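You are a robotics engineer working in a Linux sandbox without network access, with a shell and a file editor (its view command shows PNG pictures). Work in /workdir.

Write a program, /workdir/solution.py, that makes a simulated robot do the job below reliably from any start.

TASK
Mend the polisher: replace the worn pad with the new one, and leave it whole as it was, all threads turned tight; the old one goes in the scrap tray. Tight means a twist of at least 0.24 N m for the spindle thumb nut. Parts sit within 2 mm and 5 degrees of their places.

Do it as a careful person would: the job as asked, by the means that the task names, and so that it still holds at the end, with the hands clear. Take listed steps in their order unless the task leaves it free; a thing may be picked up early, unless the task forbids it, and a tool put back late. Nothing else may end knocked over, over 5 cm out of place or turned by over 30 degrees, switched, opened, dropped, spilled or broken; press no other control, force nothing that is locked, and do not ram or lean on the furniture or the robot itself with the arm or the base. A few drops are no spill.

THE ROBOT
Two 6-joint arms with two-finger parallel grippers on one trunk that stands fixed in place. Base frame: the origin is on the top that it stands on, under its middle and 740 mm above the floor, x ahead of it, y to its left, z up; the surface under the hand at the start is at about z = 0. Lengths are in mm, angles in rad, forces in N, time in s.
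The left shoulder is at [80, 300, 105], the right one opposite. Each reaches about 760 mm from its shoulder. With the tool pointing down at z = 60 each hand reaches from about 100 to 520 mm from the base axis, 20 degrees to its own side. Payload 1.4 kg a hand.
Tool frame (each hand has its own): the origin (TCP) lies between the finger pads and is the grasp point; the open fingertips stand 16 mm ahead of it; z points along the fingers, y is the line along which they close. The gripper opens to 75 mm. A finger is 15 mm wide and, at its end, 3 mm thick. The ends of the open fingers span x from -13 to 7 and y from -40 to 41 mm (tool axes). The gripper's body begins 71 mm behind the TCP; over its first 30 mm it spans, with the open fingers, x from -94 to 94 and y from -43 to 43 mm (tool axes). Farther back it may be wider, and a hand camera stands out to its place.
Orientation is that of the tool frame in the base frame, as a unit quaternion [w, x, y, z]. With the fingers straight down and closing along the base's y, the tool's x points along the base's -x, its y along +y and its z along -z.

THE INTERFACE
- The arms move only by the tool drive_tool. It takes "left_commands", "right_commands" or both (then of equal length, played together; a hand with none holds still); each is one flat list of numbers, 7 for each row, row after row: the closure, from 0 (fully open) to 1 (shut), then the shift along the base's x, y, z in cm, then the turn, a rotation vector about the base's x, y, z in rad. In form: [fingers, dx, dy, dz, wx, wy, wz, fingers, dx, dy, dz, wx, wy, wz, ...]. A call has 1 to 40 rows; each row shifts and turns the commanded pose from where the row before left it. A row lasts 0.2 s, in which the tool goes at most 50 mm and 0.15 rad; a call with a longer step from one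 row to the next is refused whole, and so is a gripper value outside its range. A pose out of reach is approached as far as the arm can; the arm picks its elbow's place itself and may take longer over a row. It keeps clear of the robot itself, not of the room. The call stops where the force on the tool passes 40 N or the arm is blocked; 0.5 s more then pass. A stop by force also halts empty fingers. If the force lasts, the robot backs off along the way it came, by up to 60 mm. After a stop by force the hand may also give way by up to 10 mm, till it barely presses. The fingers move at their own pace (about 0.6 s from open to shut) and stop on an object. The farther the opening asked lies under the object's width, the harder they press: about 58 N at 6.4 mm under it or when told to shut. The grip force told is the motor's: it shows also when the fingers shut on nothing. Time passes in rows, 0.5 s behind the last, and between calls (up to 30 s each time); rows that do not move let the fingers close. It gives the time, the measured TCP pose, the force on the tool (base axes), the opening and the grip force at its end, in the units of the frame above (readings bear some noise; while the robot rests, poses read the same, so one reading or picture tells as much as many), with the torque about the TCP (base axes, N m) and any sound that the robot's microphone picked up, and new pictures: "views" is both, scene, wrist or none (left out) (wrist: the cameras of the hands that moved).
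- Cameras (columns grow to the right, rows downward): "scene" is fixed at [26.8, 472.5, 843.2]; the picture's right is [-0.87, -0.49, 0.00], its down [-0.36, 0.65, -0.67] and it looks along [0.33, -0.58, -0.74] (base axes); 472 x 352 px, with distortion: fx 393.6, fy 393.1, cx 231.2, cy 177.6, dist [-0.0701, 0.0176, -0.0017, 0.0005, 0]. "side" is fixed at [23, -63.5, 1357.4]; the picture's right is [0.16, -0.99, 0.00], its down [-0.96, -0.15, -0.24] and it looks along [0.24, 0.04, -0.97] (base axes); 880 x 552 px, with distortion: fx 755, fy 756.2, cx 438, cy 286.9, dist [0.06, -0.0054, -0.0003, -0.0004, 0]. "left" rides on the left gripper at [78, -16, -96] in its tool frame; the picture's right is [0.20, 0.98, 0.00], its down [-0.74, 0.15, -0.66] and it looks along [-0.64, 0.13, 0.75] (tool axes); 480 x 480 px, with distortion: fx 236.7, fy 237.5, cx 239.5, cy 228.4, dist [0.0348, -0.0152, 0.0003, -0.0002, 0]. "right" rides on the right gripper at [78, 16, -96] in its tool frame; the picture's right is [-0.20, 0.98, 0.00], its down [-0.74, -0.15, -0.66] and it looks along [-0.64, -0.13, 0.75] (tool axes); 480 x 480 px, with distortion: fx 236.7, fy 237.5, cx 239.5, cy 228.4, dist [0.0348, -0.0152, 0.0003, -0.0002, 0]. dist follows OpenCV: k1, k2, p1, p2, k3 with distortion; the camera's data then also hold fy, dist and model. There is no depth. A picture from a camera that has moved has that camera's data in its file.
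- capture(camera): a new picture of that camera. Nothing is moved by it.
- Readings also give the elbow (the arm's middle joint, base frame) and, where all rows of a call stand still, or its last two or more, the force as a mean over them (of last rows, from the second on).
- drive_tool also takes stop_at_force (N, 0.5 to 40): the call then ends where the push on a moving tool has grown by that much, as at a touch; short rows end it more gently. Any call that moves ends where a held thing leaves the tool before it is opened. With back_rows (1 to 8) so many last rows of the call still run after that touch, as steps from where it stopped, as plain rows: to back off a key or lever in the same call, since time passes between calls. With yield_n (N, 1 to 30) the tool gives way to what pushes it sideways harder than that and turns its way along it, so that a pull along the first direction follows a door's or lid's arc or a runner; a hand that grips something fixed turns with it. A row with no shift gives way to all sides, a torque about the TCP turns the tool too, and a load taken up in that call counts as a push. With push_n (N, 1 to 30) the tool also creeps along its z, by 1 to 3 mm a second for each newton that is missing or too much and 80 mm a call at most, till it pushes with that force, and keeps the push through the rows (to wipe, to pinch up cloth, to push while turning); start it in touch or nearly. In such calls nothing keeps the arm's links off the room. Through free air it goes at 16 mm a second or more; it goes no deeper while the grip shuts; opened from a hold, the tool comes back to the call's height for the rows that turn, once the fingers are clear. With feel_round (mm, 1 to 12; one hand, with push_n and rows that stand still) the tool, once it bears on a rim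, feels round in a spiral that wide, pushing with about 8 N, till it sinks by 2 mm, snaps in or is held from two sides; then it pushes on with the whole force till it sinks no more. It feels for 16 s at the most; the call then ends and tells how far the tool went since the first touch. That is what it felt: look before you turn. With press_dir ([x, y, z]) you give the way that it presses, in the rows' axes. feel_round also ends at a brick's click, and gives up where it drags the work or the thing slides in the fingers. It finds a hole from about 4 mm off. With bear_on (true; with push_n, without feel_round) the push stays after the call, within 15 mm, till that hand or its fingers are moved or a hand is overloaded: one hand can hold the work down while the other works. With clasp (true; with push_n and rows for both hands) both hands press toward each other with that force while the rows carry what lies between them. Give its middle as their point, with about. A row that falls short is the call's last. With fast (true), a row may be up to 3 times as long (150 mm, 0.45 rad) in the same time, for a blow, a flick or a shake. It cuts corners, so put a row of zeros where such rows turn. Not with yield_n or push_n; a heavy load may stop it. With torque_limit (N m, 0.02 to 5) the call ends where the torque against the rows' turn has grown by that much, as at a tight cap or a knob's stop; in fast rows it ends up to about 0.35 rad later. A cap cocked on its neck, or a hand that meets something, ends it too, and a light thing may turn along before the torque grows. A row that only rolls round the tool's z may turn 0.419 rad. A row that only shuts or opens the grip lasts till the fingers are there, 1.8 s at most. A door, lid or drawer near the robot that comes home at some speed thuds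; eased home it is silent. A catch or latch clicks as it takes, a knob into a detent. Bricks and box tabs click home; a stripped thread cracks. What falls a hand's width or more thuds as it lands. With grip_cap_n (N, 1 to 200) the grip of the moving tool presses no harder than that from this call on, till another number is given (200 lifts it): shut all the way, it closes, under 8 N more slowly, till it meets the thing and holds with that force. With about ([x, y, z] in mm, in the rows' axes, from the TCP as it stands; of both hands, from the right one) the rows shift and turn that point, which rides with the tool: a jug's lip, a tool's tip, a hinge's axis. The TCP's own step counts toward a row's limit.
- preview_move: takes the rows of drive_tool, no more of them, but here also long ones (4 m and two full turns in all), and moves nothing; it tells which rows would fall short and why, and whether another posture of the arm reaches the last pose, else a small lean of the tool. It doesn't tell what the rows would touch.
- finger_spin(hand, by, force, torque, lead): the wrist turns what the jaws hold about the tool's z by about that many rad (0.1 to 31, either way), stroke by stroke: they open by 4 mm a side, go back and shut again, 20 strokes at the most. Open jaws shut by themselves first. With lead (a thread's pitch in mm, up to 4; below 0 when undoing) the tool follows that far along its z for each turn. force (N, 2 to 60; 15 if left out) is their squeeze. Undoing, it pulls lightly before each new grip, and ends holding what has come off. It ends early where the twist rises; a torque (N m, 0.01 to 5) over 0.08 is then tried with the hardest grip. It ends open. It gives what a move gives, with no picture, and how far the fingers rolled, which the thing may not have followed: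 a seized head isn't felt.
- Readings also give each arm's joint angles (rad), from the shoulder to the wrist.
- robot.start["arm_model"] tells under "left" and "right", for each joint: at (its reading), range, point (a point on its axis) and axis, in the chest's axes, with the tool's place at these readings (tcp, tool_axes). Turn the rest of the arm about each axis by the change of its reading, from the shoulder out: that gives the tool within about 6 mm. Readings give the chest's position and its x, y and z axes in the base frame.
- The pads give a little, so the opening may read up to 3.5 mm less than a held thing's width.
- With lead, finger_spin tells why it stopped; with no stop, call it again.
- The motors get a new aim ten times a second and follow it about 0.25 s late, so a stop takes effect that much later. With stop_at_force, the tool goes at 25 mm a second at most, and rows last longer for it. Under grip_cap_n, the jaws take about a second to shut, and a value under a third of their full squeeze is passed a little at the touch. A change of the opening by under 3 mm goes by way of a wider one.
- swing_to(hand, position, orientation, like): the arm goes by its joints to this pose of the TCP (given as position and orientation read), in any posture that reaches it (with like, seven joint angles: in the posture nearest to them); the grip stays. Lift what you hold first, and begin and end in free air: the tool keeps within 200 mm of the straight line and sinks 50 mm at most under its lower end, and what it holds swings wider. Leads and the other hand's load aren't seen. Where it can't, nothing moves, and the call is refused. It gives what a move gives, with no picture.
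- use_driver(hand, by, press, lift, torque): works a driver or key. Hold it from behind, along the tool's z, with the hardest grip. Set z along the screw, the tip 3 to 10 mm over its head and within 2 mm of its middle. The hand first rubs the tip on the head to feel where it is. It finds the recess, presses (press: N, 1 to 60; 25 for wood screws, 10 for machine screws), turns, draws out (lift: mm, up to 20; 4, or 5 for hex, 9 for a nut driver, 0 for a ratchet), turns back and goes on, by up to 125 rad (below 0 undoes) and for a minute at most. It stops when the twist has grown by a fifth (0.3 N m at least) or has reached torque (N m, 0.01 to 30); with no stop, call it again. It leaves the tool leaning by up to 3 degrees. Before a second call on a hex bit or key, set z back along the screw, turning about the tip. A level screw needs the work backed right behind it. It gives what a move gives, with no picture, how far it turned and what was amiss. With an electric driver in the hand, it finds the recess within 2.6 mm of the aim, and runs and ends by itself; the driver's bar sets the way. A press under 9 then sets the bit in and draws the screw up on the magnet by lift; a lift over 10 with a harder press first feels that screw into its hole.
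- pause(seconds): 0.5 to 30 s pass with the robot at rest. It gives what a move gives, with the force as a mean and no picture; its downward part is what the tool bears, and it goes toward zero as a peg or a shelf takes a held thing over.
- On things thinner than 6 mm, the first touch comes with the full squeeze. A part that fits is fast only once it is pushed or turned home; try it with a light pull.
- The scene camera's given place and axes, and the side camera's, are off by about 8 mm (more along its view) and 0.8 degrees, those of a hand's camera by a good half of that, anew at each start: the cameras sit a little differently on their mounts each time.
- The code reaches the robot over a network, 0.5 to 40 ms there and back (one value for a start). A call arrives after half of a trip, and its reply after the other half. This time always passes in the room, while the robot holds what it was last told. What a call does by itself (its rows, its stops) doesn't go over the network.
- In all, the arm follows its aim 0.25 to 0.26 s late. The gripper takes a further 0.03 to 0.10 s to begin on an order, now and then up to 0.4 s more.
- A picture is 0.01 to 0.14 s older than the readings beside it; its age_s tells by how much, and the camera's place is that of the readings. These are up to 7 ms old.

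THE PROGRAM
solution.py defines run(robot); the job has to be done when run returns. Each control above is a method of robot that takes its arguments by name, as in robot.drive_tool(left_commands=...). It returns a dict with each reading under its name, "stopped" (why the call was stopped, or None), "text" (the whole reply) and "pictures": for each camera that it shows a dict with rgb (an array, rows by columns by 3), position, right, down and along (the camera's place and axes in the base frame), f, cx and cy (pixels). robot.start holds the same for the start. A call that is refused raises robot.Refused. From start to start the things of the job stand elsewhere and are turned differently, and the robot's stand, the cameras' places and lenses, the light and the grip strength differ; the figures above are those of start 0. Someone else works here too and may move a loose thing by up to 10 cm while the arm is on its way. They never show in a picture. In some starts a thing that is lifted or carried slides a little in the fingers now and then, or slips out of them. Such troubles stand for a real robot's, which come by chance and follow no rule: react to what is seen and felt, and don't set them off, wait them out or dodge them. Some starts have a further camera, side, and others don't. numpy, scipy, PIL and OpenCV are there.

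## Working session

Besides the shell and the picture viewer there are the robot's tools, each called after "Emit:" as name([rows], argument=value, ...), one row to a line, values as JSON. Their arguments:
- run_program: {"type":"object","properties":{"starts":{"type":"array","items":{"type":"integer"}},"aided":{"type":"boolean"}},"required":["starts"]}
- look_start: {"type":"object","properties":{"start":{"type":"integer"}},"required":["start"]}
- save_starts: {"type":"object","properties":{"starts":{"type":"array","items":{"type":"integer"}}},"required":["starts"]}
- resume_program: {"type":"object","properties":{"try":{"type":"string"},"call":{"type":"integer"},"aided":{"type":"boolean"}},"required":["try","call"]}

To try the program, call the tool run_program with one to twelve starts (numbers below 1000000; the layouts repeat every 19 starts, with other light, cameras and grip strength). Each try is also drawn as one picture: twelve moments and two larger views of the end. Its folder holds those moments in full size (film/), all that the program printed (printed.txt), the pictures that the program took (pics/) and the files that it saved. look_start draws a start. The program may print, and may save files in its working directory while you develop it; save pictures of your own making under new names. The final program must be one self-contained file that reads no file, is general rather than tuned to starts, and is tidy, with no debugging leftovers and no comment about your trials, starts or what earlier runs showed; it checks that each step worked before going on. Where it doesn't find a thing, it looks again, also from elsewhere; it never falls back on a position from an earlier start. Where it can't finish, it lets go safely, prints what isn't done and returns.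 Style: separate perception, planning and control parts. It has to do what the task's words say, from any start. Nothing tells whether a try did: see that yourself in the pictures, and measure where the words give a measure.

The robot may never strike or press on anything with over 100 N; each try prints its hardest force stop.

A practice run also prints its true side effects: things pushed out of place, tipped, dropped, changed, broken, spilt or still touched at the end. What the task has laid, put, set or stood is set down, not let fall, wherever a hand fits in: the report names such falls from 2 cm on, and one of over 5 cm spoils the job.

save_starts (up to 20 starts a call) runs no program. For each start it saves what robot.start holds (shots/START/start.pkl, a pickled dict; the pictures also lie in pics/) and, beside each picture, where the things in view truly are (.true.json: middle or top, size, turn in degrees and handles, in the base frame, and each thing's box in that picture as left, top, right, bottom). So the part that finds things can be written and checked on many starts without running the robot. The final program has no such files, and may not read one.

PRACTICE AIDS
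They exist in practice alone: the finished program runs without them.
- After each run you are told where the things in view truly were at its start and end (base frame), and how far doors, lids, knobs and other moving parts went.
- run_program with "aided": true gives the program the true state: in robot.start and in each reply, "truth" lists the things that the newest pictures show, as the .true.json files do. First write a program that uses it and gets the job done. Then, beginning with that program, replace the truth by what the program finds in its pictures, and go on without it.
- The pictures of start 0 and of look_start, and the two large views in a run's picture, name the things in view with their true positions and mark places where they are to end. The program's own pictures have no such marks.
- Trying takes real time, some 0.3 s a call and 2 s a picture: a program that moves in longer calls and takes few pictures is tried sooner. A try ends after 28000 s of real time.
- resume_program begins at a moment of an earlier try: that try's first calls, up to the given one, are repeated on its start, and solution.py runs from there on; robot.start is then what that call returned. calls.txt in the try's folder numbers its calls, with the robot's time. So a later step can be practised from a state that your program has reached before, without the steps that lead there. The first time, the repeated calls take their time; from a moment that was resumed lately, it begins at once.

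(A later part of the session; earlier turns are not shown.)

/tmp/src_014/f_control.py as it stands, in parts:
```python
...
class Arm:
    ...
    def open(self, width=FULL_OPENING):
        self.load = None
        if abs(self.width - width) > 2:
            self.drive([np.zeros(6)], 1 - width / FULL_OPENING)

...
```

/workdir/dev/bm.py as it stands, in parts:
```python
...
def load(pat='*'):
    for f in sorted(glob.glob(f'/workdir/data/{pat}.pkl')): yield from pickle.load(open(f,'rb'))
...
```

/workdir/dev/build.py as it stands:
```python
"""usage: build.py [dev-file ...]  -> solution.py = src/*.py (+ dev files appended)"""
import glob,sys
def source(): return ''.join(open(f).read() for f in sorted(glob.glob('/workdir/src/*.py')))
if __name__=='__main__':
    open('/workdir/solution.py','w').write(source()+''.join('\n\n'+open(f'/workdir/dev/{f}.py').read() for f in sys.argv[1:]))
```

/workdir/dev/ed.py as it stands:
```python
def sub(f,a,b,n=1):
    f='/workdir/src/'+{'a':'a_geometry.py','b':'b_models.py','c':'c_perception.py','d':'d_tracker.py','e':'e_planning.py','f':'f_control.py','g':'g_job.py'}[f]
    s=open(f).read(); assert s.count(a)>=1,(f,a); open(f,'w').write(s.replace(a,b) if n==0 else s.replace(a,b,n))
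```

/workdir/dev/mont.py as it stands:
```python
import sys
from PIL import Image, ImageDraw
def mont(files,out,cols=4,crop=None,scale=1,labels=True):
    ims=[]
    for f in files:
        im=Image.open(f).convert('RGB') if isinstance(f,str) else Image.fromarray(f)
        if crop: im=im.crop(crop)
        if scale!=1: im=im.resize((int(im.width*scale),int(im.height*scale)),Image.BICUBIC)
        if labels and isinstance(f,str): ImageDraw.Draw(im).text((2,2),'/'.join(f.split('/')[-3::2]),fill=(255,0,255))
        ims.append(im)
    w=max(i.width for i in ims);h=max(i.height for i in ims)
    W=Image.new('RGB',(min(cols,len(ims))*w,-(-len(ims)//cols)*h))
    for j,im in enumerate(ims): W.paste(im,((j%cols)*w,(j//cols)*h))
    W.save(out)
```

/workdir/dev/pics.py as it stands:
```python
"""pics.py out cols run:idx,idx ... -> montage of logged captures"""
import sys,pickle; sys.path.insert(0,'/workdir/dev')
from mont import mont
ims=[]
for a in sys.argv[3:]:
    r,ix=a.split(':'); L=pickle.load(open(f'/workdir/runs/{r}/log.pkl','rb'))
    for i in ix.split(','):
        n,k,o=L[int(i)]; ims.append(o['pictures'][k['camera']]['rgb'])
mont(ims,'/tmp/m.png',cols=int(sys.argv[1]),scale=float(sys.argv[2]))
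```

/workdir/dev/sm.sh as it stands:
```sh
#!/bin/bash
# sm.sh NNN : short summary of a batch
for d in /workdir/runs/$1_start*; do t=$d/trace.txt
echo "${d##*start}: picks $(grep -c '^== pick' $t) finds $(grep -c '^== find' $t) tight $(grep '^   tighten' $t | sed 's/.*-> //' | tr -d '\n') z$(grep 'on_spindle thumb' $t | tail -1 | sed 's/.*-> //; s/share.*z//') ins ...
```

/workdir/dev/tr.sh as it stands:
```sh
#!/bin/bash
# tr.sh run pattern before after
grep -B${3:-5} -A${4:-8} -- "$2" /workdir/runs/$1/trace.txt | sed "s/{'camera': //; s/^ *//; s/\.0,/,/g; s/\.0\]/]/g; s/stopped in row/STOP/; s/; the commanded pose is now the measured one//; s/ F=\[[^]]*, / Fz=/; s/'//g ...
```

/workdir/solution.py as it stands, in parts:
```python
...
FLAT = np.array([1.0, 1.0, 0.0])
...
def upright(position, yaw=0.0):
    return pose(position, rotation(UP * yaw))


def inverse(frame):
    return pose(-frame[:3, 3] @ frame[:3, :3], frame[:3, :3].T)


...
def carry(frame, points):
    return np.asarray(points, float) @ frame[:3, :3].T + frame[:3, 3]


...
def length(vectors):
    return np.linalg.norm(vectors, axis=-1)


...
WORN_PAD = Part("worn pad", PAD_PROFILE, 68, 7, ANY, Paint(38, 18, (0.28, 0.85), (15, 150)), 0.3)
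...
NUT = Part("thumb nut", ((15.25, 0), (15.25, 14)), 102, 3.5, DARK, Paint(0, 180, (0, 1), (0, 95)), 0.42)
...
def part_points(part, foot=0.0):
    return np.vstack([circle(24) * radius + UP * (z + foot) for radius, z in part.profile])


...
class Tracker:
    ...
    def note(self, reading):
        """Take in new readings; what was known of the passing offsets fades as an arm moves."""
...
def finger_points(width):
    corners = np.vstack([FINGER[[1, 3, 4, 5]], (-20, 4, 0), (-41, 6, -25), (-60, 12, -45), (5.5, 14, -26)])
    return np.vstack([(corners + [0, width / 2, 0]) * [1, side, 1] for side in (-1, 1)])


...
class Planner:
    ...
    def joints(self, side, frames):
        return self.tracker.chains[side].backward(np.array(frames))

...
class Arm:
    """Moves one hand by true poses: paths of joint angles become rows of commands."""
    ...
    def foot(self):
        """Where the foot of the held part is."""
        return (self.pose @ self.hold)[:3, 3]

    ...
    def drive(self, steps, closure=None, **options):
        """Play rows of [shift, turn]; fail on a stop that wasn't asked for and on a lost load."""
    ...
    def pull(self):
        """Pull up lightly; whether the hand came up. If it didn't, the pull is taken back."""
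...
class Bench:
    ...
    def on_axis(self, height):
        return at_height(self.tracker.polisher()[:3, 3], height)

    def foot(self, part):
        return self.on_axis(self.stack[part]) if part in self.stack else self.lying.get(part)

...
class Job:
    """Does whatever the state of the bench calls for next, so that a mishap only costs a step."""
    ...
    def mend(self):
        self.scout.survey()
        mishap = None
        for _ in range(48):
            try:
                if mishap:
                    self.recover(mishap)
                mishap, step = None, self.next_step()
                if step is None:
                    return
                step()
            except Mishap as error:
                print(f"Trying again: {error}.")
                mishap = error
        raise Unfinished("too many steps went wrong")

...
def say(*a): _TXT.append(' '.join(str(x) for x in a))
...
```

```bash
cd /workdir; cp -r src /tmp/src_014; bash dev/sm.sh 014; bash dev/tr.sh 014_start103 '!! ' 22 22 170
```

```text
101: picks 6 finds 2 tight 0.60  zTrue  102.2 ins | 107 69 | 107 94 | 109 strokes 22 <right tilt0.00 -1.1..2.9> 
102: picks 5 finds 1 tight 0.62  zTrue  101.7 ins | 106 69 | 107 94 | 110 strokes 22 <right tilt0.00 -1.4..2.6> 
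103: picks 6 finds 1 tight 0.60  zTrue  102.2 ins | 108 69 | 107 94 | 109 strokes 22 <right tilt0.00 -0.9..3.1> 
104: picks 5 finds 1 tight 0.59  zTrue  101.9 ins | 108 69 | 107 94 | 109 strokes 23 <left tilt0.10 -2.9..0.9> 
105: picks 5 finds 1 tight 0.60  zTrue  101.5 ins | 103 69 | 107 94 | 109 strokes 22 <left tilt0.00 -2.6..1.4> 
106: picks 5 finds 1 tight 0.70  zTrue  101.9 ins | 104 69 | 105 95 | 115 109 strokes 33 <left tilt0.10 -2.2..0.2> 
107: picks 5 finds 1 tight 0.65  zTrue  102.0 ins | 108 69 | 106 94 | 110 strokes 22 <right tilt0.00 -0.9..3.1> 
108: picks 5 finds 1 tight 0.60  zTrue  102.1 ins | 105 69 | 106 94 | 109 strokes 32 <left tilt0.20 -2.1..0.5> 
109: picks 6 finds 1 tight 0.61  zTrue  101.8 ins | 109 69 | 108 94 | 109 strokes 22 <right tilt0.00 -0.8..3.2> 
110: picks 6 finds 1 tight 0.57  zTrue  102.4 ins | 108 69 | 108 94 | 110 strokes 26 <right tilt0.10 -0.7..2.5> 
111: picks 6 finds 1 tight 0.59  zTrue  102.4 ins | 111 69 | 105 94 | 114 109 strokes 38 <right tilt0.32 -0.3..1.7> 
#152 capture right} 
observe  right  -> True share 1.00 moved [ 0.3  1.5 -0.2  0.1 -0.1 -0. ] pol [167.6 -99.8]
sight clamp flange  [195.5  30.3  -0.2] 125 -> 0.98 [196.4  30.3   0.1] 
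#153 t=265.1 r n=8 c=0.23 d=[  -0.3    1.1 -113.5] w=-0.00 p=[192.9, 43.7, 38.2] Fz=0.9] Mz=-0.02 W=57.5 
settle [195.4  30.7  35.1] -> None miss [ 0.8 -1.9 -2.2 -0.2  0.3 -0.4]
#154 capture right} 
observe  right  -> False share 0.00 moved [0. 0. 0. 0. 0. 0.] pol [167.6 -99.8]
sight clamp flange  [195.5  30.3  -0.2] 60 -> 0.36 [192.8  30.4  -0.1] 
#155 t=267.3 r n=6 c=0.23 d=[ -2.8  -1.7 -17.3] w=-0.01 p=[190.5, 42.1, 23] Fz=1.1] Mz=-0.13 W=57.4 
#156 t=269.1 r n=6 c=0.23 d=[-0.4 -0.2 -2.2] w=-0.00 p=[190.3, 43.3, 23.2] Fz=4.1] Mz=0.01 W=57.4 
#157 t=270.8 r n=6 c=0.23 d=[-0.2 -1.4 -2.4] w=0.00 p=[189.8, 42.3, 22.8] Fz=5.8] Mz=0.0 W=57.4 
settle [191.9  30.7  19.9] -> None miss [ 0.3 -0.4 -1.9 -0.3 -0.1  0.2]
#158 t=272.0 r n=3 c=0.23 d=[ 0.   0.  -7.7] w=-0.00 p=[189.7, 42.3, 22.4] Fz=10.3] Mz=0.05 W=57.2 
press_down 7.70 -> 7.28 low 3.2
#159 t=273.1 r n=3 c=0.23 d=[-0.  -0.   5.3] w=0.00 p=[189.8, 42.2, 22.7] Fz=6.3] Mz=0.02 W=57.4 
press_down -5.28 -> 2.31 low 3.5
#160 t=274.9 r n=1 c=1.00 d=[0. 0. 0.] w=0.00 p=[190.5, 44.2, 22.7] Fz=5.4] Mz=-0.02 W=34.1 
shut_on clamp flange -> True low 3.4
#161 t=275.8 r n=2 c=1.00 d=[-0.  -0.1 15.2] w=-0.00 p=[189.2, 38.1, 25.2] Fz=-1.1] Mz=-0.03 W=34.0 
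#162 t=276.8 r n=2 c=1.00 d=[  0.    0.1 -15.2] w=0.00 p=[189.1, 39.3, 22.8] Fz=8.6] Mz=0.0 W=34.0 
pull -> False 
#163 t=277.7 r n=1 c=0.23 d=[0. 0. 0.] w=0.00 p=[186.3, 29.9, 23.6] Fz=7.4] Mz=0.03 W=57.7 
!! pick Mishap("the clamp flange doesnt come up")
== recover 
#164 t=278.6 r n=1 c=0.10 d=[0. 0. 0.] w=0.00 p=[184.8, 25.9, 24.3] Fz=9.4] Mz=0.04 W=67.4 
#165 t=280.2 r n=5 c=0.10 d=[ -0.2  -0.7 125.8] w=-0.00 p=[190.9, 37.7, 135.6] Fz=-2.3] Mz=0.01 W=67.7 
== pick clamp flange
pick clamp flange [192.8  30.4   3.5]  inf -> <right c0.6 tilt0.00 3.0> 
#166 t=281.8 r n=2 c=0.10 d=[-0.  -0.1 10.5] w=0.00 p=[190.4, 37.6, 147.7] Fz=-0.5] Mz=0.03 W=67.7 
#167 t=282.7 r n=1 c=0.23 d=[0. 0. 0.] w=0.00 p=[190.2, 38.1, 148.4] Fz=0.1] Mz=-0.01 W=57.7 
#168 t=284.0 r n=3 c=0.23 d=[ 0.1  2.8 -0. ] w=0.21 p=[190.8, 41.1, 145.7] Fz=-0.4] Mz=-0.02 W=57.7 
#169 capture right} 
observe  right  -> True share 1.00 moved [ 0.2  0.5 -0.3  0.  -0.1 -0.1] pol [167.7 -99.8]
sight clamp flange  [192.8  30.4   3.5] 125 -> 0.95 [195.6  27.3  -0.4] 
#170 t=286.6 r n=8 c=0.23 d=[   2.1   -2.5 -109.4] w=0.01 p=[192, 39.2, 38.6] Fz=2.2] Mz=-0.06 W=57.7 
settle [194.6  27.4  34.6] -> None miss [ 1.  -0.7 -2.4 -0.2  0.2 -0.1]
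#171 capture right} 
observe  right  -> True share 1.00 moved [ 0.1  1.4 -1.9 -0.1 -0.1  0. ] pol [168.2 -99.4]
sight clamp flange  [192.8  30.4   3.5] 60 -> 0.42 [195.2  27.1  -0.6] 
#172 t=288.6 r n=6 c=0.23 d=[ -1.1  -1.1 -15.7] w=-0.00 p=[190.6, 38.8, 23.8] Fz=0.9] Mz=-0.07 W=57.7 
settle [194.2  27.3  19.4] -> None miss [ 0.4 -0.7 -1.  -0.1  0.1 -0.1]
#173 t=289.8 r n=3 c=0.23 d=[ 0.   0.1 -6.8] w=-0.00 p=[189.9, 39, 23.5] Fz=4.9] Mz=0.05 W=57.6 
press_down 6.77 -> 6.46 low 1.9
#174 t=290.9 r n=3 c=0.23 d=[-0.  -0.   4.5] w=0.00 p=[190.3, 38.5, 23.6] Fz=0] Mz=-0.01 W=57.7 
press_down -4.46 -> 2.10 low 2.0
```

```bash
cd /workdir; grep -E '^ +#1(5[3-9]|6[0-5]|7[2-9]) ' runs/014_start103/trace.txt | cut -c1-220; python - <<'E'
import pickle
L=pickle.load(open('runs/014_start103/log.pkl','rb'))
for i in range(155,166):
    o=L[i][2]; print(i,o.get('right_joint angles'),o.get('right_moment'),o.get('right_gripper_force'),o.get('right_orientation'))
print(L[161][2]['text'])
print(L[0][2]['arm_model']['right']['range'])
E
python dev/pics.py 3 1 014_start103:152,154,169
```

```text
      #153 t=265.1 r n=8 c=0.23 d=[  -0.3    1.1 -113.5] w=-0.00 p=[192.9, 43.7, 38.2] F=[0.0, 0.1, 0.9] Mz=-0.02 W=57.5 
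      #154 capture {'camera': 'right'} 
      #155 t=267.3 r n=6 c=0.23 d=[ -2.8  -1.7 -17.3] w=-0.01 p=[190.5, 42.1, 23.0] F=[-1.8, -5.4, 1.1] Mz=-0.13 W=57.4 
      #156 t=269.1 r n=6 c=0.23 d=[-0.4 -0.2 -2.2] w=-0.00 p=[190.3, 43.3, 23.2] F=[-0.8, 2.7, 4.1] Mz=0.01 W=57.4 
      #157 t=270.8 r n=6 c=0.23 d=[-0.2 -1.4 -2.4] w=0.00 p=[189.8, 42.3, 22.8] F=[-0.4, 2.8, 5.8] Mz=0.0 W=57.4 
      #158 t=272.0 r n=3 c=0.23 d=[ 0.   0.  -7.7] w=-0.00 p=[189.7, 42.3, 22.4] F=[-1.3, 1.6, 10.3] Mz=0.05 W=57.2 
      #159 t=273.1 r n=3 c=0.23 d=[-0.  -0.   5.3] w=0.00 p=[189.8, 42.2, 22.7] F=[-1.5, 0.7, 6.3] Mz=0.02 W=57.4 
      #160 t=274.9 r n=1 c=1.00 d=[0. 0. 0.] w=0.00 p=[190.5, 44.2, 22.7] F=[0.0, 0.6, 5.4] Mz=-0.02 W=34.1 
      #161 t=275.8 r n=2 c=1.00 d=[-0.  -0.1 15.2] w=-0.00 p=[189.2, 38.1, 25.2] F=[-1.3, -1.4, -1.1] Mz=-0.03 W=34.0 
      #162 t=276.8 r n=2 c=1.00 d=[  0.    0.1 -15.2] w=0.00 p=[189.1, 39.3, 22.8] F=[-0.6, 0.6, 8.6] Mz=0.0 W=34.0 
      #163 t=277.7 r n=1 c=0.23 d=[0. 0. 0.] w=0.00 p=[186.3, 29.9, 23.6] F=[-1.9, -2.0, 7.4] Mz=0.03 W=57.7 
      #164 t=278.6 r n=1 c=0.10 d=[0. 0. 0.] w=0.00 p=[184.8, 25.9, 24.3] F=[-2.2, -1.2, 9.4] Mz=0.04 W=67.4 
      #165 t=280.2 r n=5 c=0.10 d=[ -0.2  -0.7 125.8] w=-0.00 p=[190.9, 37.7, 135.6] F=[-0.2, -1.3, -2.3] Mz=0.01 W=67.7 
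      #172 t=288.6 r n=6 c=0.23 d=[ -1.1  -1.1 -15.7] w=-0.00 p=[190.6, 38.8, 23.8] F=[-0.1, -0.1, 0.9] Mz=-0.07 W=57.7 
      #173 t=289.8 r n=3 c=0.23 d=[ 0.   0.1 -6.8] w=-0.00 p=[189.9, 39.0, 23.5] F=[0.7, 3.4, 4.9] Mz=0.05 W=57.6 
      #174 t=290.9 r n=3 c=0.23 d=[-0.  -0.   4.5] w=0.00 p=[190.3, 38.5, 23.6] F=[-1.7, -3.9, 0.0] Mz=-0.01 W=57.7 
      #175 t=292.7 r n=1 c=1.00 d=[0. 0. 0.] w=0.00 p=[191.3, 40.3, 23.4] F=[-2.0, -3.5, 1.0] Mz=0.02 W=35.0 
      #176 t=293.6 r n=2 c=1.00 d=[-0.  -0.2 14.9] w=0.00 p=[190.1, 36.5, 31.1] F=[0.9, 3.2, -0.5] Mz=-0.05 W=35.0 
      #177 t=295.4 r n=5 c=1.00 d=[ -0.3  -1.2 112. ] w=-0.00 p=[191.5, 35.6, 143.8] F=[-0.1, -2.4, -2.2] Mz=0.0 W=35.0 
      #178 t=299.3 r n=16 c=1.00 d=[ -23.7 -121.7    1.7] w=-1.92 p=[167.6, -83.9, 147.0] F=[2.0, 4.1, 2.2] Mz=0.05 W=35.0 
      #179 capture {'camera': 'right'} 
155 [1.319, 0.393, 0.0, 1.763, 0.937, 1.557, -1.424] [0.09, -0.04, -0.13] 0.0 [-0.025, 0.98, -0.198, -0.006]
156 [1.323, 0.393, 0.0, 1.763, 0.932, 1.562, -1.414] [0.09, -0.04, 0.01] 0.0 [-0.027, 0.979, -0.2, -0.003]
157 [1.319, 0.389, 0.0, 1.768, 0.932, 1.553, -1.419] [0.07, -0.05, 0.0] 0.1 [-0.027, 0.979, -0.2, -0.008]
158 [1.319, 0.387, 0.0, 1.772, 0.927, 1.553, -1.417] [0.16, -0.02, 0.05] 0.1 [-0.028, 0.979, -0.201, -0.008]
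159 [1.319, 0.387, 0.0, 1.77, 0.929, 1.552, -1.419] [0.09, -0.04, 0.02] 0.0 [-0.028, 0.979, -0.2, -0.009]
160 [1.318, 0.387, 0.0, 1.772, 0.92, 1.552, -1.424] [-0.05, -0.01, -0.02] 25.6 [-0.033, 0.98, -0.198, -0.008]
161 [1.318, 0.386, 0.0, 1.761, 0.958, 1.55, -1.428] [0.0, -0.05, -0.03] 28.2 [-0.018, 0.98, -0.197, -0.01]
162 [1.318, 0.391, 0.0, 1.765, 0.948, 1.55, -1.426] [0.05, 0.0, 0.0] 28.0 [-0.02, 0.98, -0.198, -0.009]
163 [1.318, 0.379, 0.0, 1.778, 0.974, 1.545, -1.426] [0.06, -0.05, 0.03] 0.0 [-0.006, 0.98, -0.198, -0.013]
164 [1.318, 0.379, 0.0, 1.777, 0.995, 1.545, -1.422] [0.11, -0.05, 0.04] 0.2 [0.003, 0.98, -0.199, -0.013]
165 [1.309, 0.332, 0.0, 1.391, 1.382, 1.545, -1.433] [0.05, -0.01, 0.01] 0.0 [-0.019, 0.98, -0.198, -0.012]
time_s: 275.8
left_position: [235.4, 322.8, 188.0]
left_orientation: [0.272, -0.078, 0.959, 0.016]
left_ft_force: [1.5, 0.2, 0.1]
left_moment: [0.03, 0.0, 0.01]
left_width: 61.7
left_gripper_force: 0.1
left_joint angles: [-0.134, -0.66, 0.0, 2.054, 1.197, 1.573, 0.026]
left_elbow: [-79.8, 281.0, 314.1]
right_position: [189.2, 38.1, 25.2]
right_orientation: [-0.018, 0.98, -0.197, -0.01]
right_ft_force: [-1.3, -1.4, -1.1]
right_moment: [0.0, -0.05, -0.03]
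right_width: 34.0
right_gripper_force: 28.2
right_joint angles: [1.318, 0.386, 0.0, 1.761, 0.958, 1.55, -1.428]
right_elbow: [90.0, -183.9, 349.9]
right joints allow a turn about the tool's z of: [3.665, -0.524]
chest position: [-0.3, 0.1, 105.1]
chest axes: [[1.0, 0.0, 0.0], [0.0, 1.0, 0.0], [0.0, 0.0, 1.0]]
[[-2.58309, 3.01942], [-1.53589, 2.05949], [0.0, 0.0], [0.03491, 3.05433], [-1.53589, 1.53589], [0.03491, 3.10669], [-2.05949, 2.05949]]
```

View /tmp/m.png

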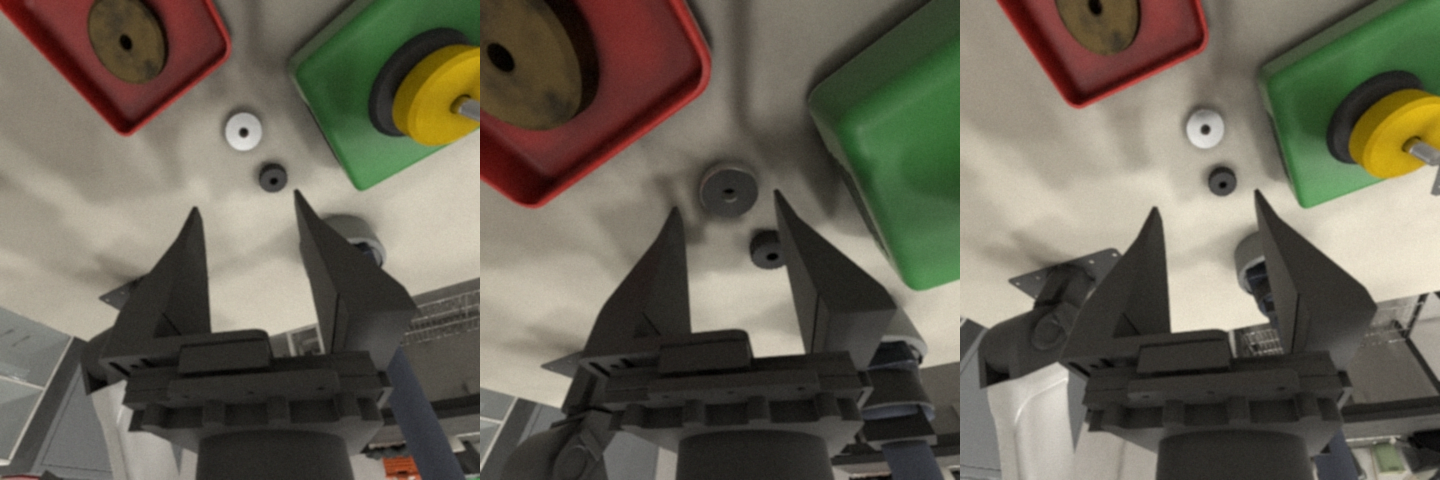

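```bash
cd /workdir; bash dev/tr.sh 014_start101 '!! ' 6 22 170; for s in 109 110 111; do echo; echo $s; grep -E '^== (pick|find|set_down|put_on|unscrew|screw_on)|^   pick|^   sight.* (125|60) ' runs/014_start$s/trace.txt | cut -c1-120; done
```

```text
109
== find new pad 
== unscrew
== set_down right thumb nut [  75. -120.    0.] -0.31
== pick clamp flange
   pick clamp flange [176.8 -19.3  93. ]  10.00 -> None 
   pick clamp flange [176.8 -19.3  93. ]  -> <left c0.5 tilt0.10 -1.2> 
== set_down left clamp flange [195. 120.   0.] -0.53
== pick worn pad
   pick worn pad [176.8 -21.5  68. ]  10.00 -> <left c2.2 tilt0.45 -1.2> 
== set_down left worn pad [300.7 157.9   4. ] 0.07
== pick new pad
   pick new pad [ 224.7 -190.8    8. ]  inf -> <right c0.3 tilt0.00 1.6> 
   sight new pad  [ 224.7 -190.8    8. ] 125 -> 0.94 [ 211.4 -193.8    5.9] 
   sight new pad  [ 224.7 -190.8    8. ] 60 -> 0.91 [ 209.3 -193.8    7.9] 
== pick new pad
   pick new pad [ 209.3 -193.8    7.9]  inf -> <right c0.4 tilt0.00 1.4> 
   sight new pad  [ 209.3 -193.8    7.9] 125 -> 0.94 [ 211.6 -195.1    6.9] 
   sight new pad  [ 209.3 -193.8    7.9] 60 -> 0.87 [ 210.2 -194.     8.3] 
== put_on_spindle right new pad 1.18
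== pick clamp flange
   pick clamp flange [198.6 120.2  -1.2]  inf -> <left c0.5 tilt0.10 -0.5> 
   sight clamp flange  [198.6 120.2  -1.2] 125 -> 0.58 [197.6 122.   -0.3] 
   sight clamp flange  [198.6 120.2  -1.2] 60 -> 0.38 [198.1 121.5  -1.4] 
== put_on_spindle left clamp flange -1.22
== pick thumb nut
   pick thumb nut [  74.6 -121.6    0.5]  inf -> <right c0.6 tilt0.00 -0.3> 
   sight thumb nut  [  74.6 -121.6    0.5] 125 -> 0.93 [  75.  -122.1    0.5] 
   sight thumb nut  [  74.6 -121.6    0.5] 60 -> 0.80 [  73.8 -121.7    0.1] 
== put_on_spindle right thumb nut 1.18
== screw_on

110
== find new pad 
== unscrew
== set_down right thumb nut [120. -90.   0.] 0.49
== pick clamp flange
   pick clamp flange [255.7 -38.3  93. ]  10.00 -> None 
   pick clamp flange [255.7 -38.3  93. ]  -> <left c0.7 tilt0.20 -1.0> 
== set_down left clamp flange [210. 105.   0.] -0.92
== pick worn pad
   pick worn pad [257.1 -39.8  68. ]  10.00 -> <left c2.1 tilt0.45 -1.0> 
== set_down left worn pad [329.7 112.6   4. ] -0.01
== pick new pad
   pick new pad [ 240.9 -188.5    8. ]  inf -> <right c0.6 tilt0.10 0.4> 
   sight new pad  [ 240.9 -188.5    8. ] 125 -> 0.95 [ 236.4 -188.7    6.9] 
   sight new pad  [ 240.9 -188.5    8. ] 60 -> 0.93 [ 236.4 -188.6    7.7] 
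== put_on_spindle right new pad 0.92
== pick clamp flange
   pick clamp flange [211.4 107.7  -1.5]  inf -> <left c0.7 tilt0.20 -0.9> 
   sight clamp flange  [211.4 107.7  -1.5] 125 -> 0.63 [211.9 108.7  -1. ] 
   sight clamp flange  [211.4 107.7  -1.5] 60 -> 0.44 [228.1  58.2   0.6] 
== pick clamp flange
   pick clamp flange [228.1  58.2   0.6]  inf -> <left c2.5 tilt0.45 -1.4> 
   sight clamp flange  [228.1  58.2   0.6] 125 -> 0.87 [228.3  58.3  -0. ] 
   sight clamp flange  [228.1  58.2   0.6] 60 -> 0.58 [229.1  53.9  -0.1] 
== put_on_spindle left clamp flange -1.04
== pick thumb nut
   pick thumb nut [118.6 -95.5   0.6]  inf -> <right c0.7 tilt0.10 0.7> 
   sight thumb nut  [118.6 -95.5   0.6] 125 -> 0.95 [121.2 -95.8   0.2] 
   sight thumb nut  [118.6 -95.5   0.6] 60 -> 0.71 [121.9 -92.7   0.2] 
== put_on_spindle right thumb nut 0.92
== screw_on

111
== find new pad 
== unscrew
== set_down right thumb nut [270.  30.   0.] 0.80
== pick clamp flange
   pick clamp flange [399.4 -17.2  93. ]  10.00 -> None 
   pick clamp flange [399.4 -17.2  93. ]  -> <right c1.4 tilt0.32 0.1> 
== set_down right clamp flange [285. 120.   0.] 1.08
== pick worn pad
   pick worn pad [398.7 -18.   68. ]  10.00 -> <left c2.2 tilt0.45 -0.2> 
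== set_down left worn pad [407.5 162.7   4. ] 0.02
== pick new pad
   pick new pad [ 319.8 -144.7    8. ]  inf -> <left c1.7 tilt0.45 -1.0> 
   sight new pad  [ 319.8 -144.7    8. ] 125 -> 0.94 [ 311.7 -142.2    8. ] 
   sight new pad  [ 319.8 -144.7    8. ] 60 -> 0.90 [ 312.7 -142.4   10.2] 
== put_on_spindle left new pad -0.15
== pick clamp flange
   pick clamp flange [285.  120.6  -0.1]  inf -> <right c1.3 tilt0.32 1.1> 
   sight clamp flange  [285.  120.6  -0.1] 125 -> 0.68 [284.2 122.4  -0.1] 
   sight clamp flange  [285.  120.6  -0.1] 60 -> 0.00 None 
   sight clamp flange  [285.  120.6  -0.1] 125 -> 0.44 [325.2 208.6  -0.1] 
== pick clamp flange
   pick clamp flange [325.2 208.6  -0.1]  inf -> <left c1.6 tilt0.32 -0.3> 
   sight clamp flange  [325.2 208.6  -0.1] 125 -> 0.82 [331.1 204.9  -0.1] 
   sight clamp flange  [325.2 208.6  -0.1] 60 -> 0.33 [330.4 205.3   1.1] 
== put_on_spindle left clamp flange -0.15
== pick thumb nut
   pick thumb nut [265.1  25.6  -0.6]  inf -> <right c1.2 tilt0.32 1.0> 
   sight thumb nut  [265.1  25.6  -0.6] 125 -> 0.93 [264.7  26.6  -0.2] 
   sight thumb nut  [265.1  25.6  -0.6] 60 -> 0.72 [264.8  27.4  -0.4] 
== put_on_spindle right thumb nut 0.09
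== screw_on
```

```bash
cd /workdir; grep -n '!!' runs/014_start101/trace.txt; grep -n -B12 -A25 'Slip' runs/014_start101/trace.txt | sed "s/{'camera': //; s/  */ /g" | cut -c1-150 | head -70; for r in runs/01[234]_start*; do grep -B1 -A0 'Slip' $r/trace.txt | head -0; done; cat dev/rp.py
```

```text
"""offline replay: G,job=replay(run,n) -> program globals and Job after n logged calls (old=True: the run's own solution.py)"""
import sys,pickle; sys.path.insert(0,'/workdir/dev')
import build, numpy as np
np.set_printoptions(precision=2,suppress=True,linewidth=200)
class Stop(BaseException): pass
class Fake:
    Refused=RuntimeError
    def __init__(s,L,n): s.L,s.i,s.n,s.start=L,0,n,L[0][2]
    def __getattr__(s,name):
        def call(**k):
            s.i+=1
            if s.i>s.n or s.i>=len(s.L): raise Stop
            if s.L[s.i][0]!=name: print('diverged at',s.i); raise Stop
            return s.L[s.i][2]
        return call
def log(run): return pickle.load(open(f'/workdir/runs/{run}/log.pkl','rb'))
def replay(run,n,old=False,hook=None):
    src=open(f'/workdir/runs/{run}/solution.py').read().split('# ---- dev only')[0] if old else build.source()
    G={'__name__':'sol'}; exec(compile(src,'sol','exec'),G)
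    fake=Fake(log(run),n); job=G['Job'](fake)
    if hook: hook(G,job,fake)
    try: job.mend()
    except Stop: pass
    except G['Unfinished'] as e: print('unfinished',e)
    return G,job
```

```bash
cd /workdir; grep -n -B14 -A22 '^== recover' runs/014_start101/trace.txt | sed "s/{'camera': //; s/  */ /g" | cut -c1-150 | head -70; for r in runs/01[234]_start*; do grep -B2 '^== recover' $r/trace.txt | grep -E 'W=[0-9]\.|W=-' | sed "s/  */ /g; s/^/${r##*/}/" | cut -c1-150; done
```

```text
256- sight clamp flange [242.3 108.1 -0.9] 60 -> 0.65 [240.8 105.8 1.6] 
257- #149 t=257.8 l n=5 c=0.23 d=[ -2.8 -1.5 -13.6] w=-0.01 p=[235.1, 114.1, 22.3] F=[-0.2, -0.9, 0.2] Mz=0.03 W=57.7 
258- settle [238.4 106.9 22.3] -> None miss [-0.3 0.9 0. 0. 0.1 0.2]
259- #150 t=258.9 l n=3 c=0.23 d=[-0. 0. -5.7] w=-0.00 p=[235.0, 114.5, 18.4] F=[-0.7, -1.7, 3.4] Mz=0.07 W=57.5 
260- press_down 5.79 -> 1.86 low -0.5
261- #151 t=259.9 l n=2 c=0.23 d=[-0. 0. -3.] w=-0.00 p=[235.0, 114.5, 18.3] F=[-0.6, -0.9, 6.5] Mz=0.04 W=57.5 
262- press_down 3 -> 4.76 low -0.6
263- #152 t=260.9 l n=2 c=0.23 d=[ 0. -0. 2.7] w=0.00 p=[235.0, 114.5, 18.4] F=[0.2, -1.3, 3.6] Mz=0.05 W=57.5 
264- press_down -2.76 -> 2.10 low -0.5
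265- #153 t=262.6 l n=1 c=1.00 d=[0. 0. 0.] w=0.00 p=[234.9, 115.2, 18.6] F=[-0.2, -0.3, 2.8] Mz=-0.03 W=34.9 
266- shut_on clamp flange -> True low -0.3
267- #154 t=263.6 l n=2 c=1.00 d=[ 0. -0. 15.2] w=0.00 p=[232.8, 116.9, 27.1] F=[0.6, -0.2, -1.9] Mz=-0.04 W=34.9 
268- pull -> True 
269- #155 t=265.9 l n=5 c=1.00 d=[ 0. -0. 114.2] w=0.00 p=[235.0, 116.0, 144.0] F=[-0.4, -0.4, 1.4] Mz=0.02 W=0.0 stopped in row 5 (left hand): the he
270:== recover 
271- #156 t=267.1 l n=1 c=0.30 d=[0. 0. 0.] w=0.00 p=[234.4, 115.4, 144.2] F=[1.2, -0.3, 1.3] Mz=-0.02 W=52.9 
272-== find clamp flange
273- #157 t=268.8 l n=5 c=0.30 d=[-0.3 3.1 33.6] w=-0.41 p=[233.9, 119.4, 175.4] F=[-0.3, 0.2, 0.2] Mz=-0.01 W=52.9 
274- #158 capture 'left'} 
275- observe left -> True share 1.00 moved [-0.6 0.1 0.4 -0. 0.1 -0.1] pol [258.2 -31.4]
276- on_spindle clamp flange -> False share 1.00 z 0.0
277- sight clamp flange [260. 0. 0.] 480 -> 0.90 [245.2 122.8 -0.3] 
278-== pick clamp flange
279- pick clamp flange [245.2 122.8 -0.3] inf -> <left c0.7 tilt0.20 -0.6> 
280- #159 t=271.4 l n=1 c=0.23 d=[0. 0. 0.] w=0.00 p=[233.8, 119.7, 176.1] F=[0.8, -0.2, -0.1] Mz=-0.03 W=58.0 
281- #160 t=272.9 l n=4 c=0.23 d=[ 5.3 12.3 -29.4] w=0.26 p=[238.3, 130.9, 148.3] F=[0.9, -0.5, 1.1] Mz=-0.02 W=58.0 
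282- #161 capture 'left'} 
283- observe left -> True share 1.00 moved [-0.2 -0.8 0.3 -0.1 -0. -0.2] pol [258.2 -31.3]
284- sight clamp flange [245.2 122.8 -0.3] 125 -> 0.84 [245.2 122.9 -0.5] 
285- #162 t=275.3 l n=7 c=0.23 d=[ 0.7 2.1 -114. ] w=0.01 p=[240.2, 133.1, 35.5] F=[0.1, -0.7, 1.0] Mz=0.02 W=58.0 
286- settle [243. 124.3 35.2] -> None miss [-1.4 -0.5 -1. -0.2 0.3 -0.6]
287- #163 capture 'left'} 
288- observe left -> False share 0.00 moved [0. 0. 0. 0. 0. 0.] pol [258.2 -31.3]
289- sight clamp flange [245.2 122.8 -0.3] 60 -> 0.61 [244. 121.1 1.3] 
290- #164 t=277.2 l n=5 c=0.23 d=[ -2.5 -2.3 -14.1] w=-0.01 p=[237.4, 130.8, 21.6] F=[-1.1, 0.6, 0.9] Mz=0.0 W=58.0 
291- settle [241.8 122.5 22. ] -> None miss [ 0.3 -0. -0.2 0.1 -0.2 -0.1]
292- #165 t=278.4 l n=3 c=0.23 d=[-0. 0. -6.] w=-0.00 p=[236.9, 131.1, 18.2] F=[-1.2, 0.2, 5.1] Mz=-0.03 W=58.0 
012_start14 #98 t=182.9 l n=7 c=1.00 d=[ 17.1 137.6 3.1] w=0.70 p=[196.6, 116.6, 148.9] F=[-3.4, 4.2, -4.1] Mz=-0.02 W=1.1 stopped in row 7 (left hand
012_start14 #161 t=268.7 l n=5 c=1.00 d=[ 0.2 -0.2 114.1] w=-0.00 p=[202.8, 119.8, 142.2] F=[1.5, -1.1, 1.0] Mz=-0.09 W=0.8 stopped in row 5 (left han
012_start5 #160 t=263.6 r n=5 c=1.00 d=[ 0.3 0.4 112.8] w=0.00 p=[199.7, -137.5, 52.4] F=[-2.6, -2.3, -0.8] Mz=-0.03 W=0.0 stopped in row 3 (right han
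012_start5 #175 t=282.1 r n=5 c=1.00 d=[ 0.5 0.6 112.6] w=-0.00 p=[198.7, -140.2, 141.5] F=[0.3, 0.7, 0.5] Mz=-0.06 W=3.1 stopped in row 5 (right hand
012_start5 #187 t=298.4 r n=2 c=1.00 d=[ 0.1 0.1 17.9] w=0.00 p=[194.5, -140.3, 28.9] F=[-0.1, 1.3, -0.4] Mz=-0.03 W=0.0 stopped in row 2 (right hand)
012_start7 #99 t=177.3 r n=6 c=1.00 d=[-117.9 95.2 3.6] w=0.57 p=[174.3, -61.8, 146.7] F=[0.8, 0.3, 0.8] Mz=0.04 W=0.0 stopped in row 6 (right hand): 
013_start38 #177 t=286.6 l n=5 c=1.00 d=[ 0.8 -0.6 113.4] w=-0.00 p=[168.1, 179.5, 142.6] F=[0.6, -0.9, -0.3] Mz=0.0 W=4.8 stopped in row 5 (left hand
014_start101 #155 t=265.9 l n=5 c=1.00 d=[ 0. -0. 114.2] w=0.00 p=[235.0, 116.0, 144.0] F=[-0.4, -0.4, 1.4] Mz=0.02 W=0.0 stopped in row 5 (left hand)
```

```bash
cd /workdir; python - <<'E'
import sys; sys.path.insert(0,'dev')
from ed import sub
sub('g','''        if not arm.pull():
            self.bench.nut_threaded |= part is NUT and part in self.bench.stack
''','''        if part in self.bench.stack and not arm.pull():
            self.bench.nut_threaded |= part is NUT
''')
E
cat > dev/drop.py <<'E'
# ---- dev only: let parts fall on the way, to practise the recovery
_DROP=globals().get('_DROP',{'clamp flange':7})
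_left=dict(_DROP); _rng=None
_swing=Arm.swing
def swing(s,target):
    global _rng
    if _rng is None: _rng=np.random.default_rng(int(s.robot.start['pictures']['scene']['rgb'].sum())%100000)
    if not (s.load and _left.get(s.load.name,0)>0): return _swing(s,target)
    part=s.load; B=Job.it.bench
    near=np.vstack([finger_points(s.width),carry(s.hold,part_points(part))])
    first,last=s.planner.joints(s.side,[s.aimed,target])
    rows=s.rows(s.planner.swing(s.side,first,last,near))
    if len(rows)<3: return _swing(s,target)
    to_spindle=length((target@s.hold)[:2,3]-B.on_axis(0)[:2])<10
    from_spindle=length(s.foot[:2]-B.on_axis(0)[:2])<15
    if not (to_spindle or from_spindle or part is WORN_PAD): return _swing(s,target)
    _left[part.name]-=1
    k=int(_rng.integers(0,len(rows))); s.aim=None
    op=1-min(75,2*part.radius+6)/75
    R=[[1.0 if i<k else op,*r[:3]/10,*r[3:]] for i,r in enumerate(np.array(rows))]+[[op,0,0,0,0,0,0]]
    s.reading=s.robot.drive_tool(**{s.side+'_commands':[float(v) for v in np.ravel(R)]}); s.tracker.note(s.reading)
    s.robot.capture(camera='scene')
    if 'side' in s.robot.start['pictures']: s.robot.capture(camera='side')
    t=s.robot.truth; n=[x for x in t if part.name in x][0]; P=t['spindle polisher']
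    loc=carry(inverse(upright(np.array(P['centre'])*FLAT,np.radians(P['yaw']))),t[n]['centre'])
    say(f"DROP {part.name} row {k}/{len(rows)} #{len(_LOG)-1} at",np.array(t[n]['centre']),'local',loc,'d',round(length(loc[:2])),'tilt',t[n]['tilt'])
    s.drive([np.zeros(6)],1.0)
Arm.swing=swing
E
python dev/build.py spy drop; sed -i 's/for _ in range(48):/for _ in range(120):/' solution.py; python - <<'E'
import pickle
L=pickle.load(open('/workdir/runs/013_start38/log.pkl','rb'))
print([ (t['name'],list(t)) for t in L[0][2]['truth']][:3])
E
```

```text
[('spindle polisher', ['name', 'centre', 'size', 'yaw', 'tilt', 'foot_top_z']), ('new pad', ['name', 'centre', 'size', 'yaw', 'tilt', 'foot_top_z']), ('clamp flange', ['name', 'centre', 'size', 'yaw', 'tilt', 'foot_top_z'])]
```

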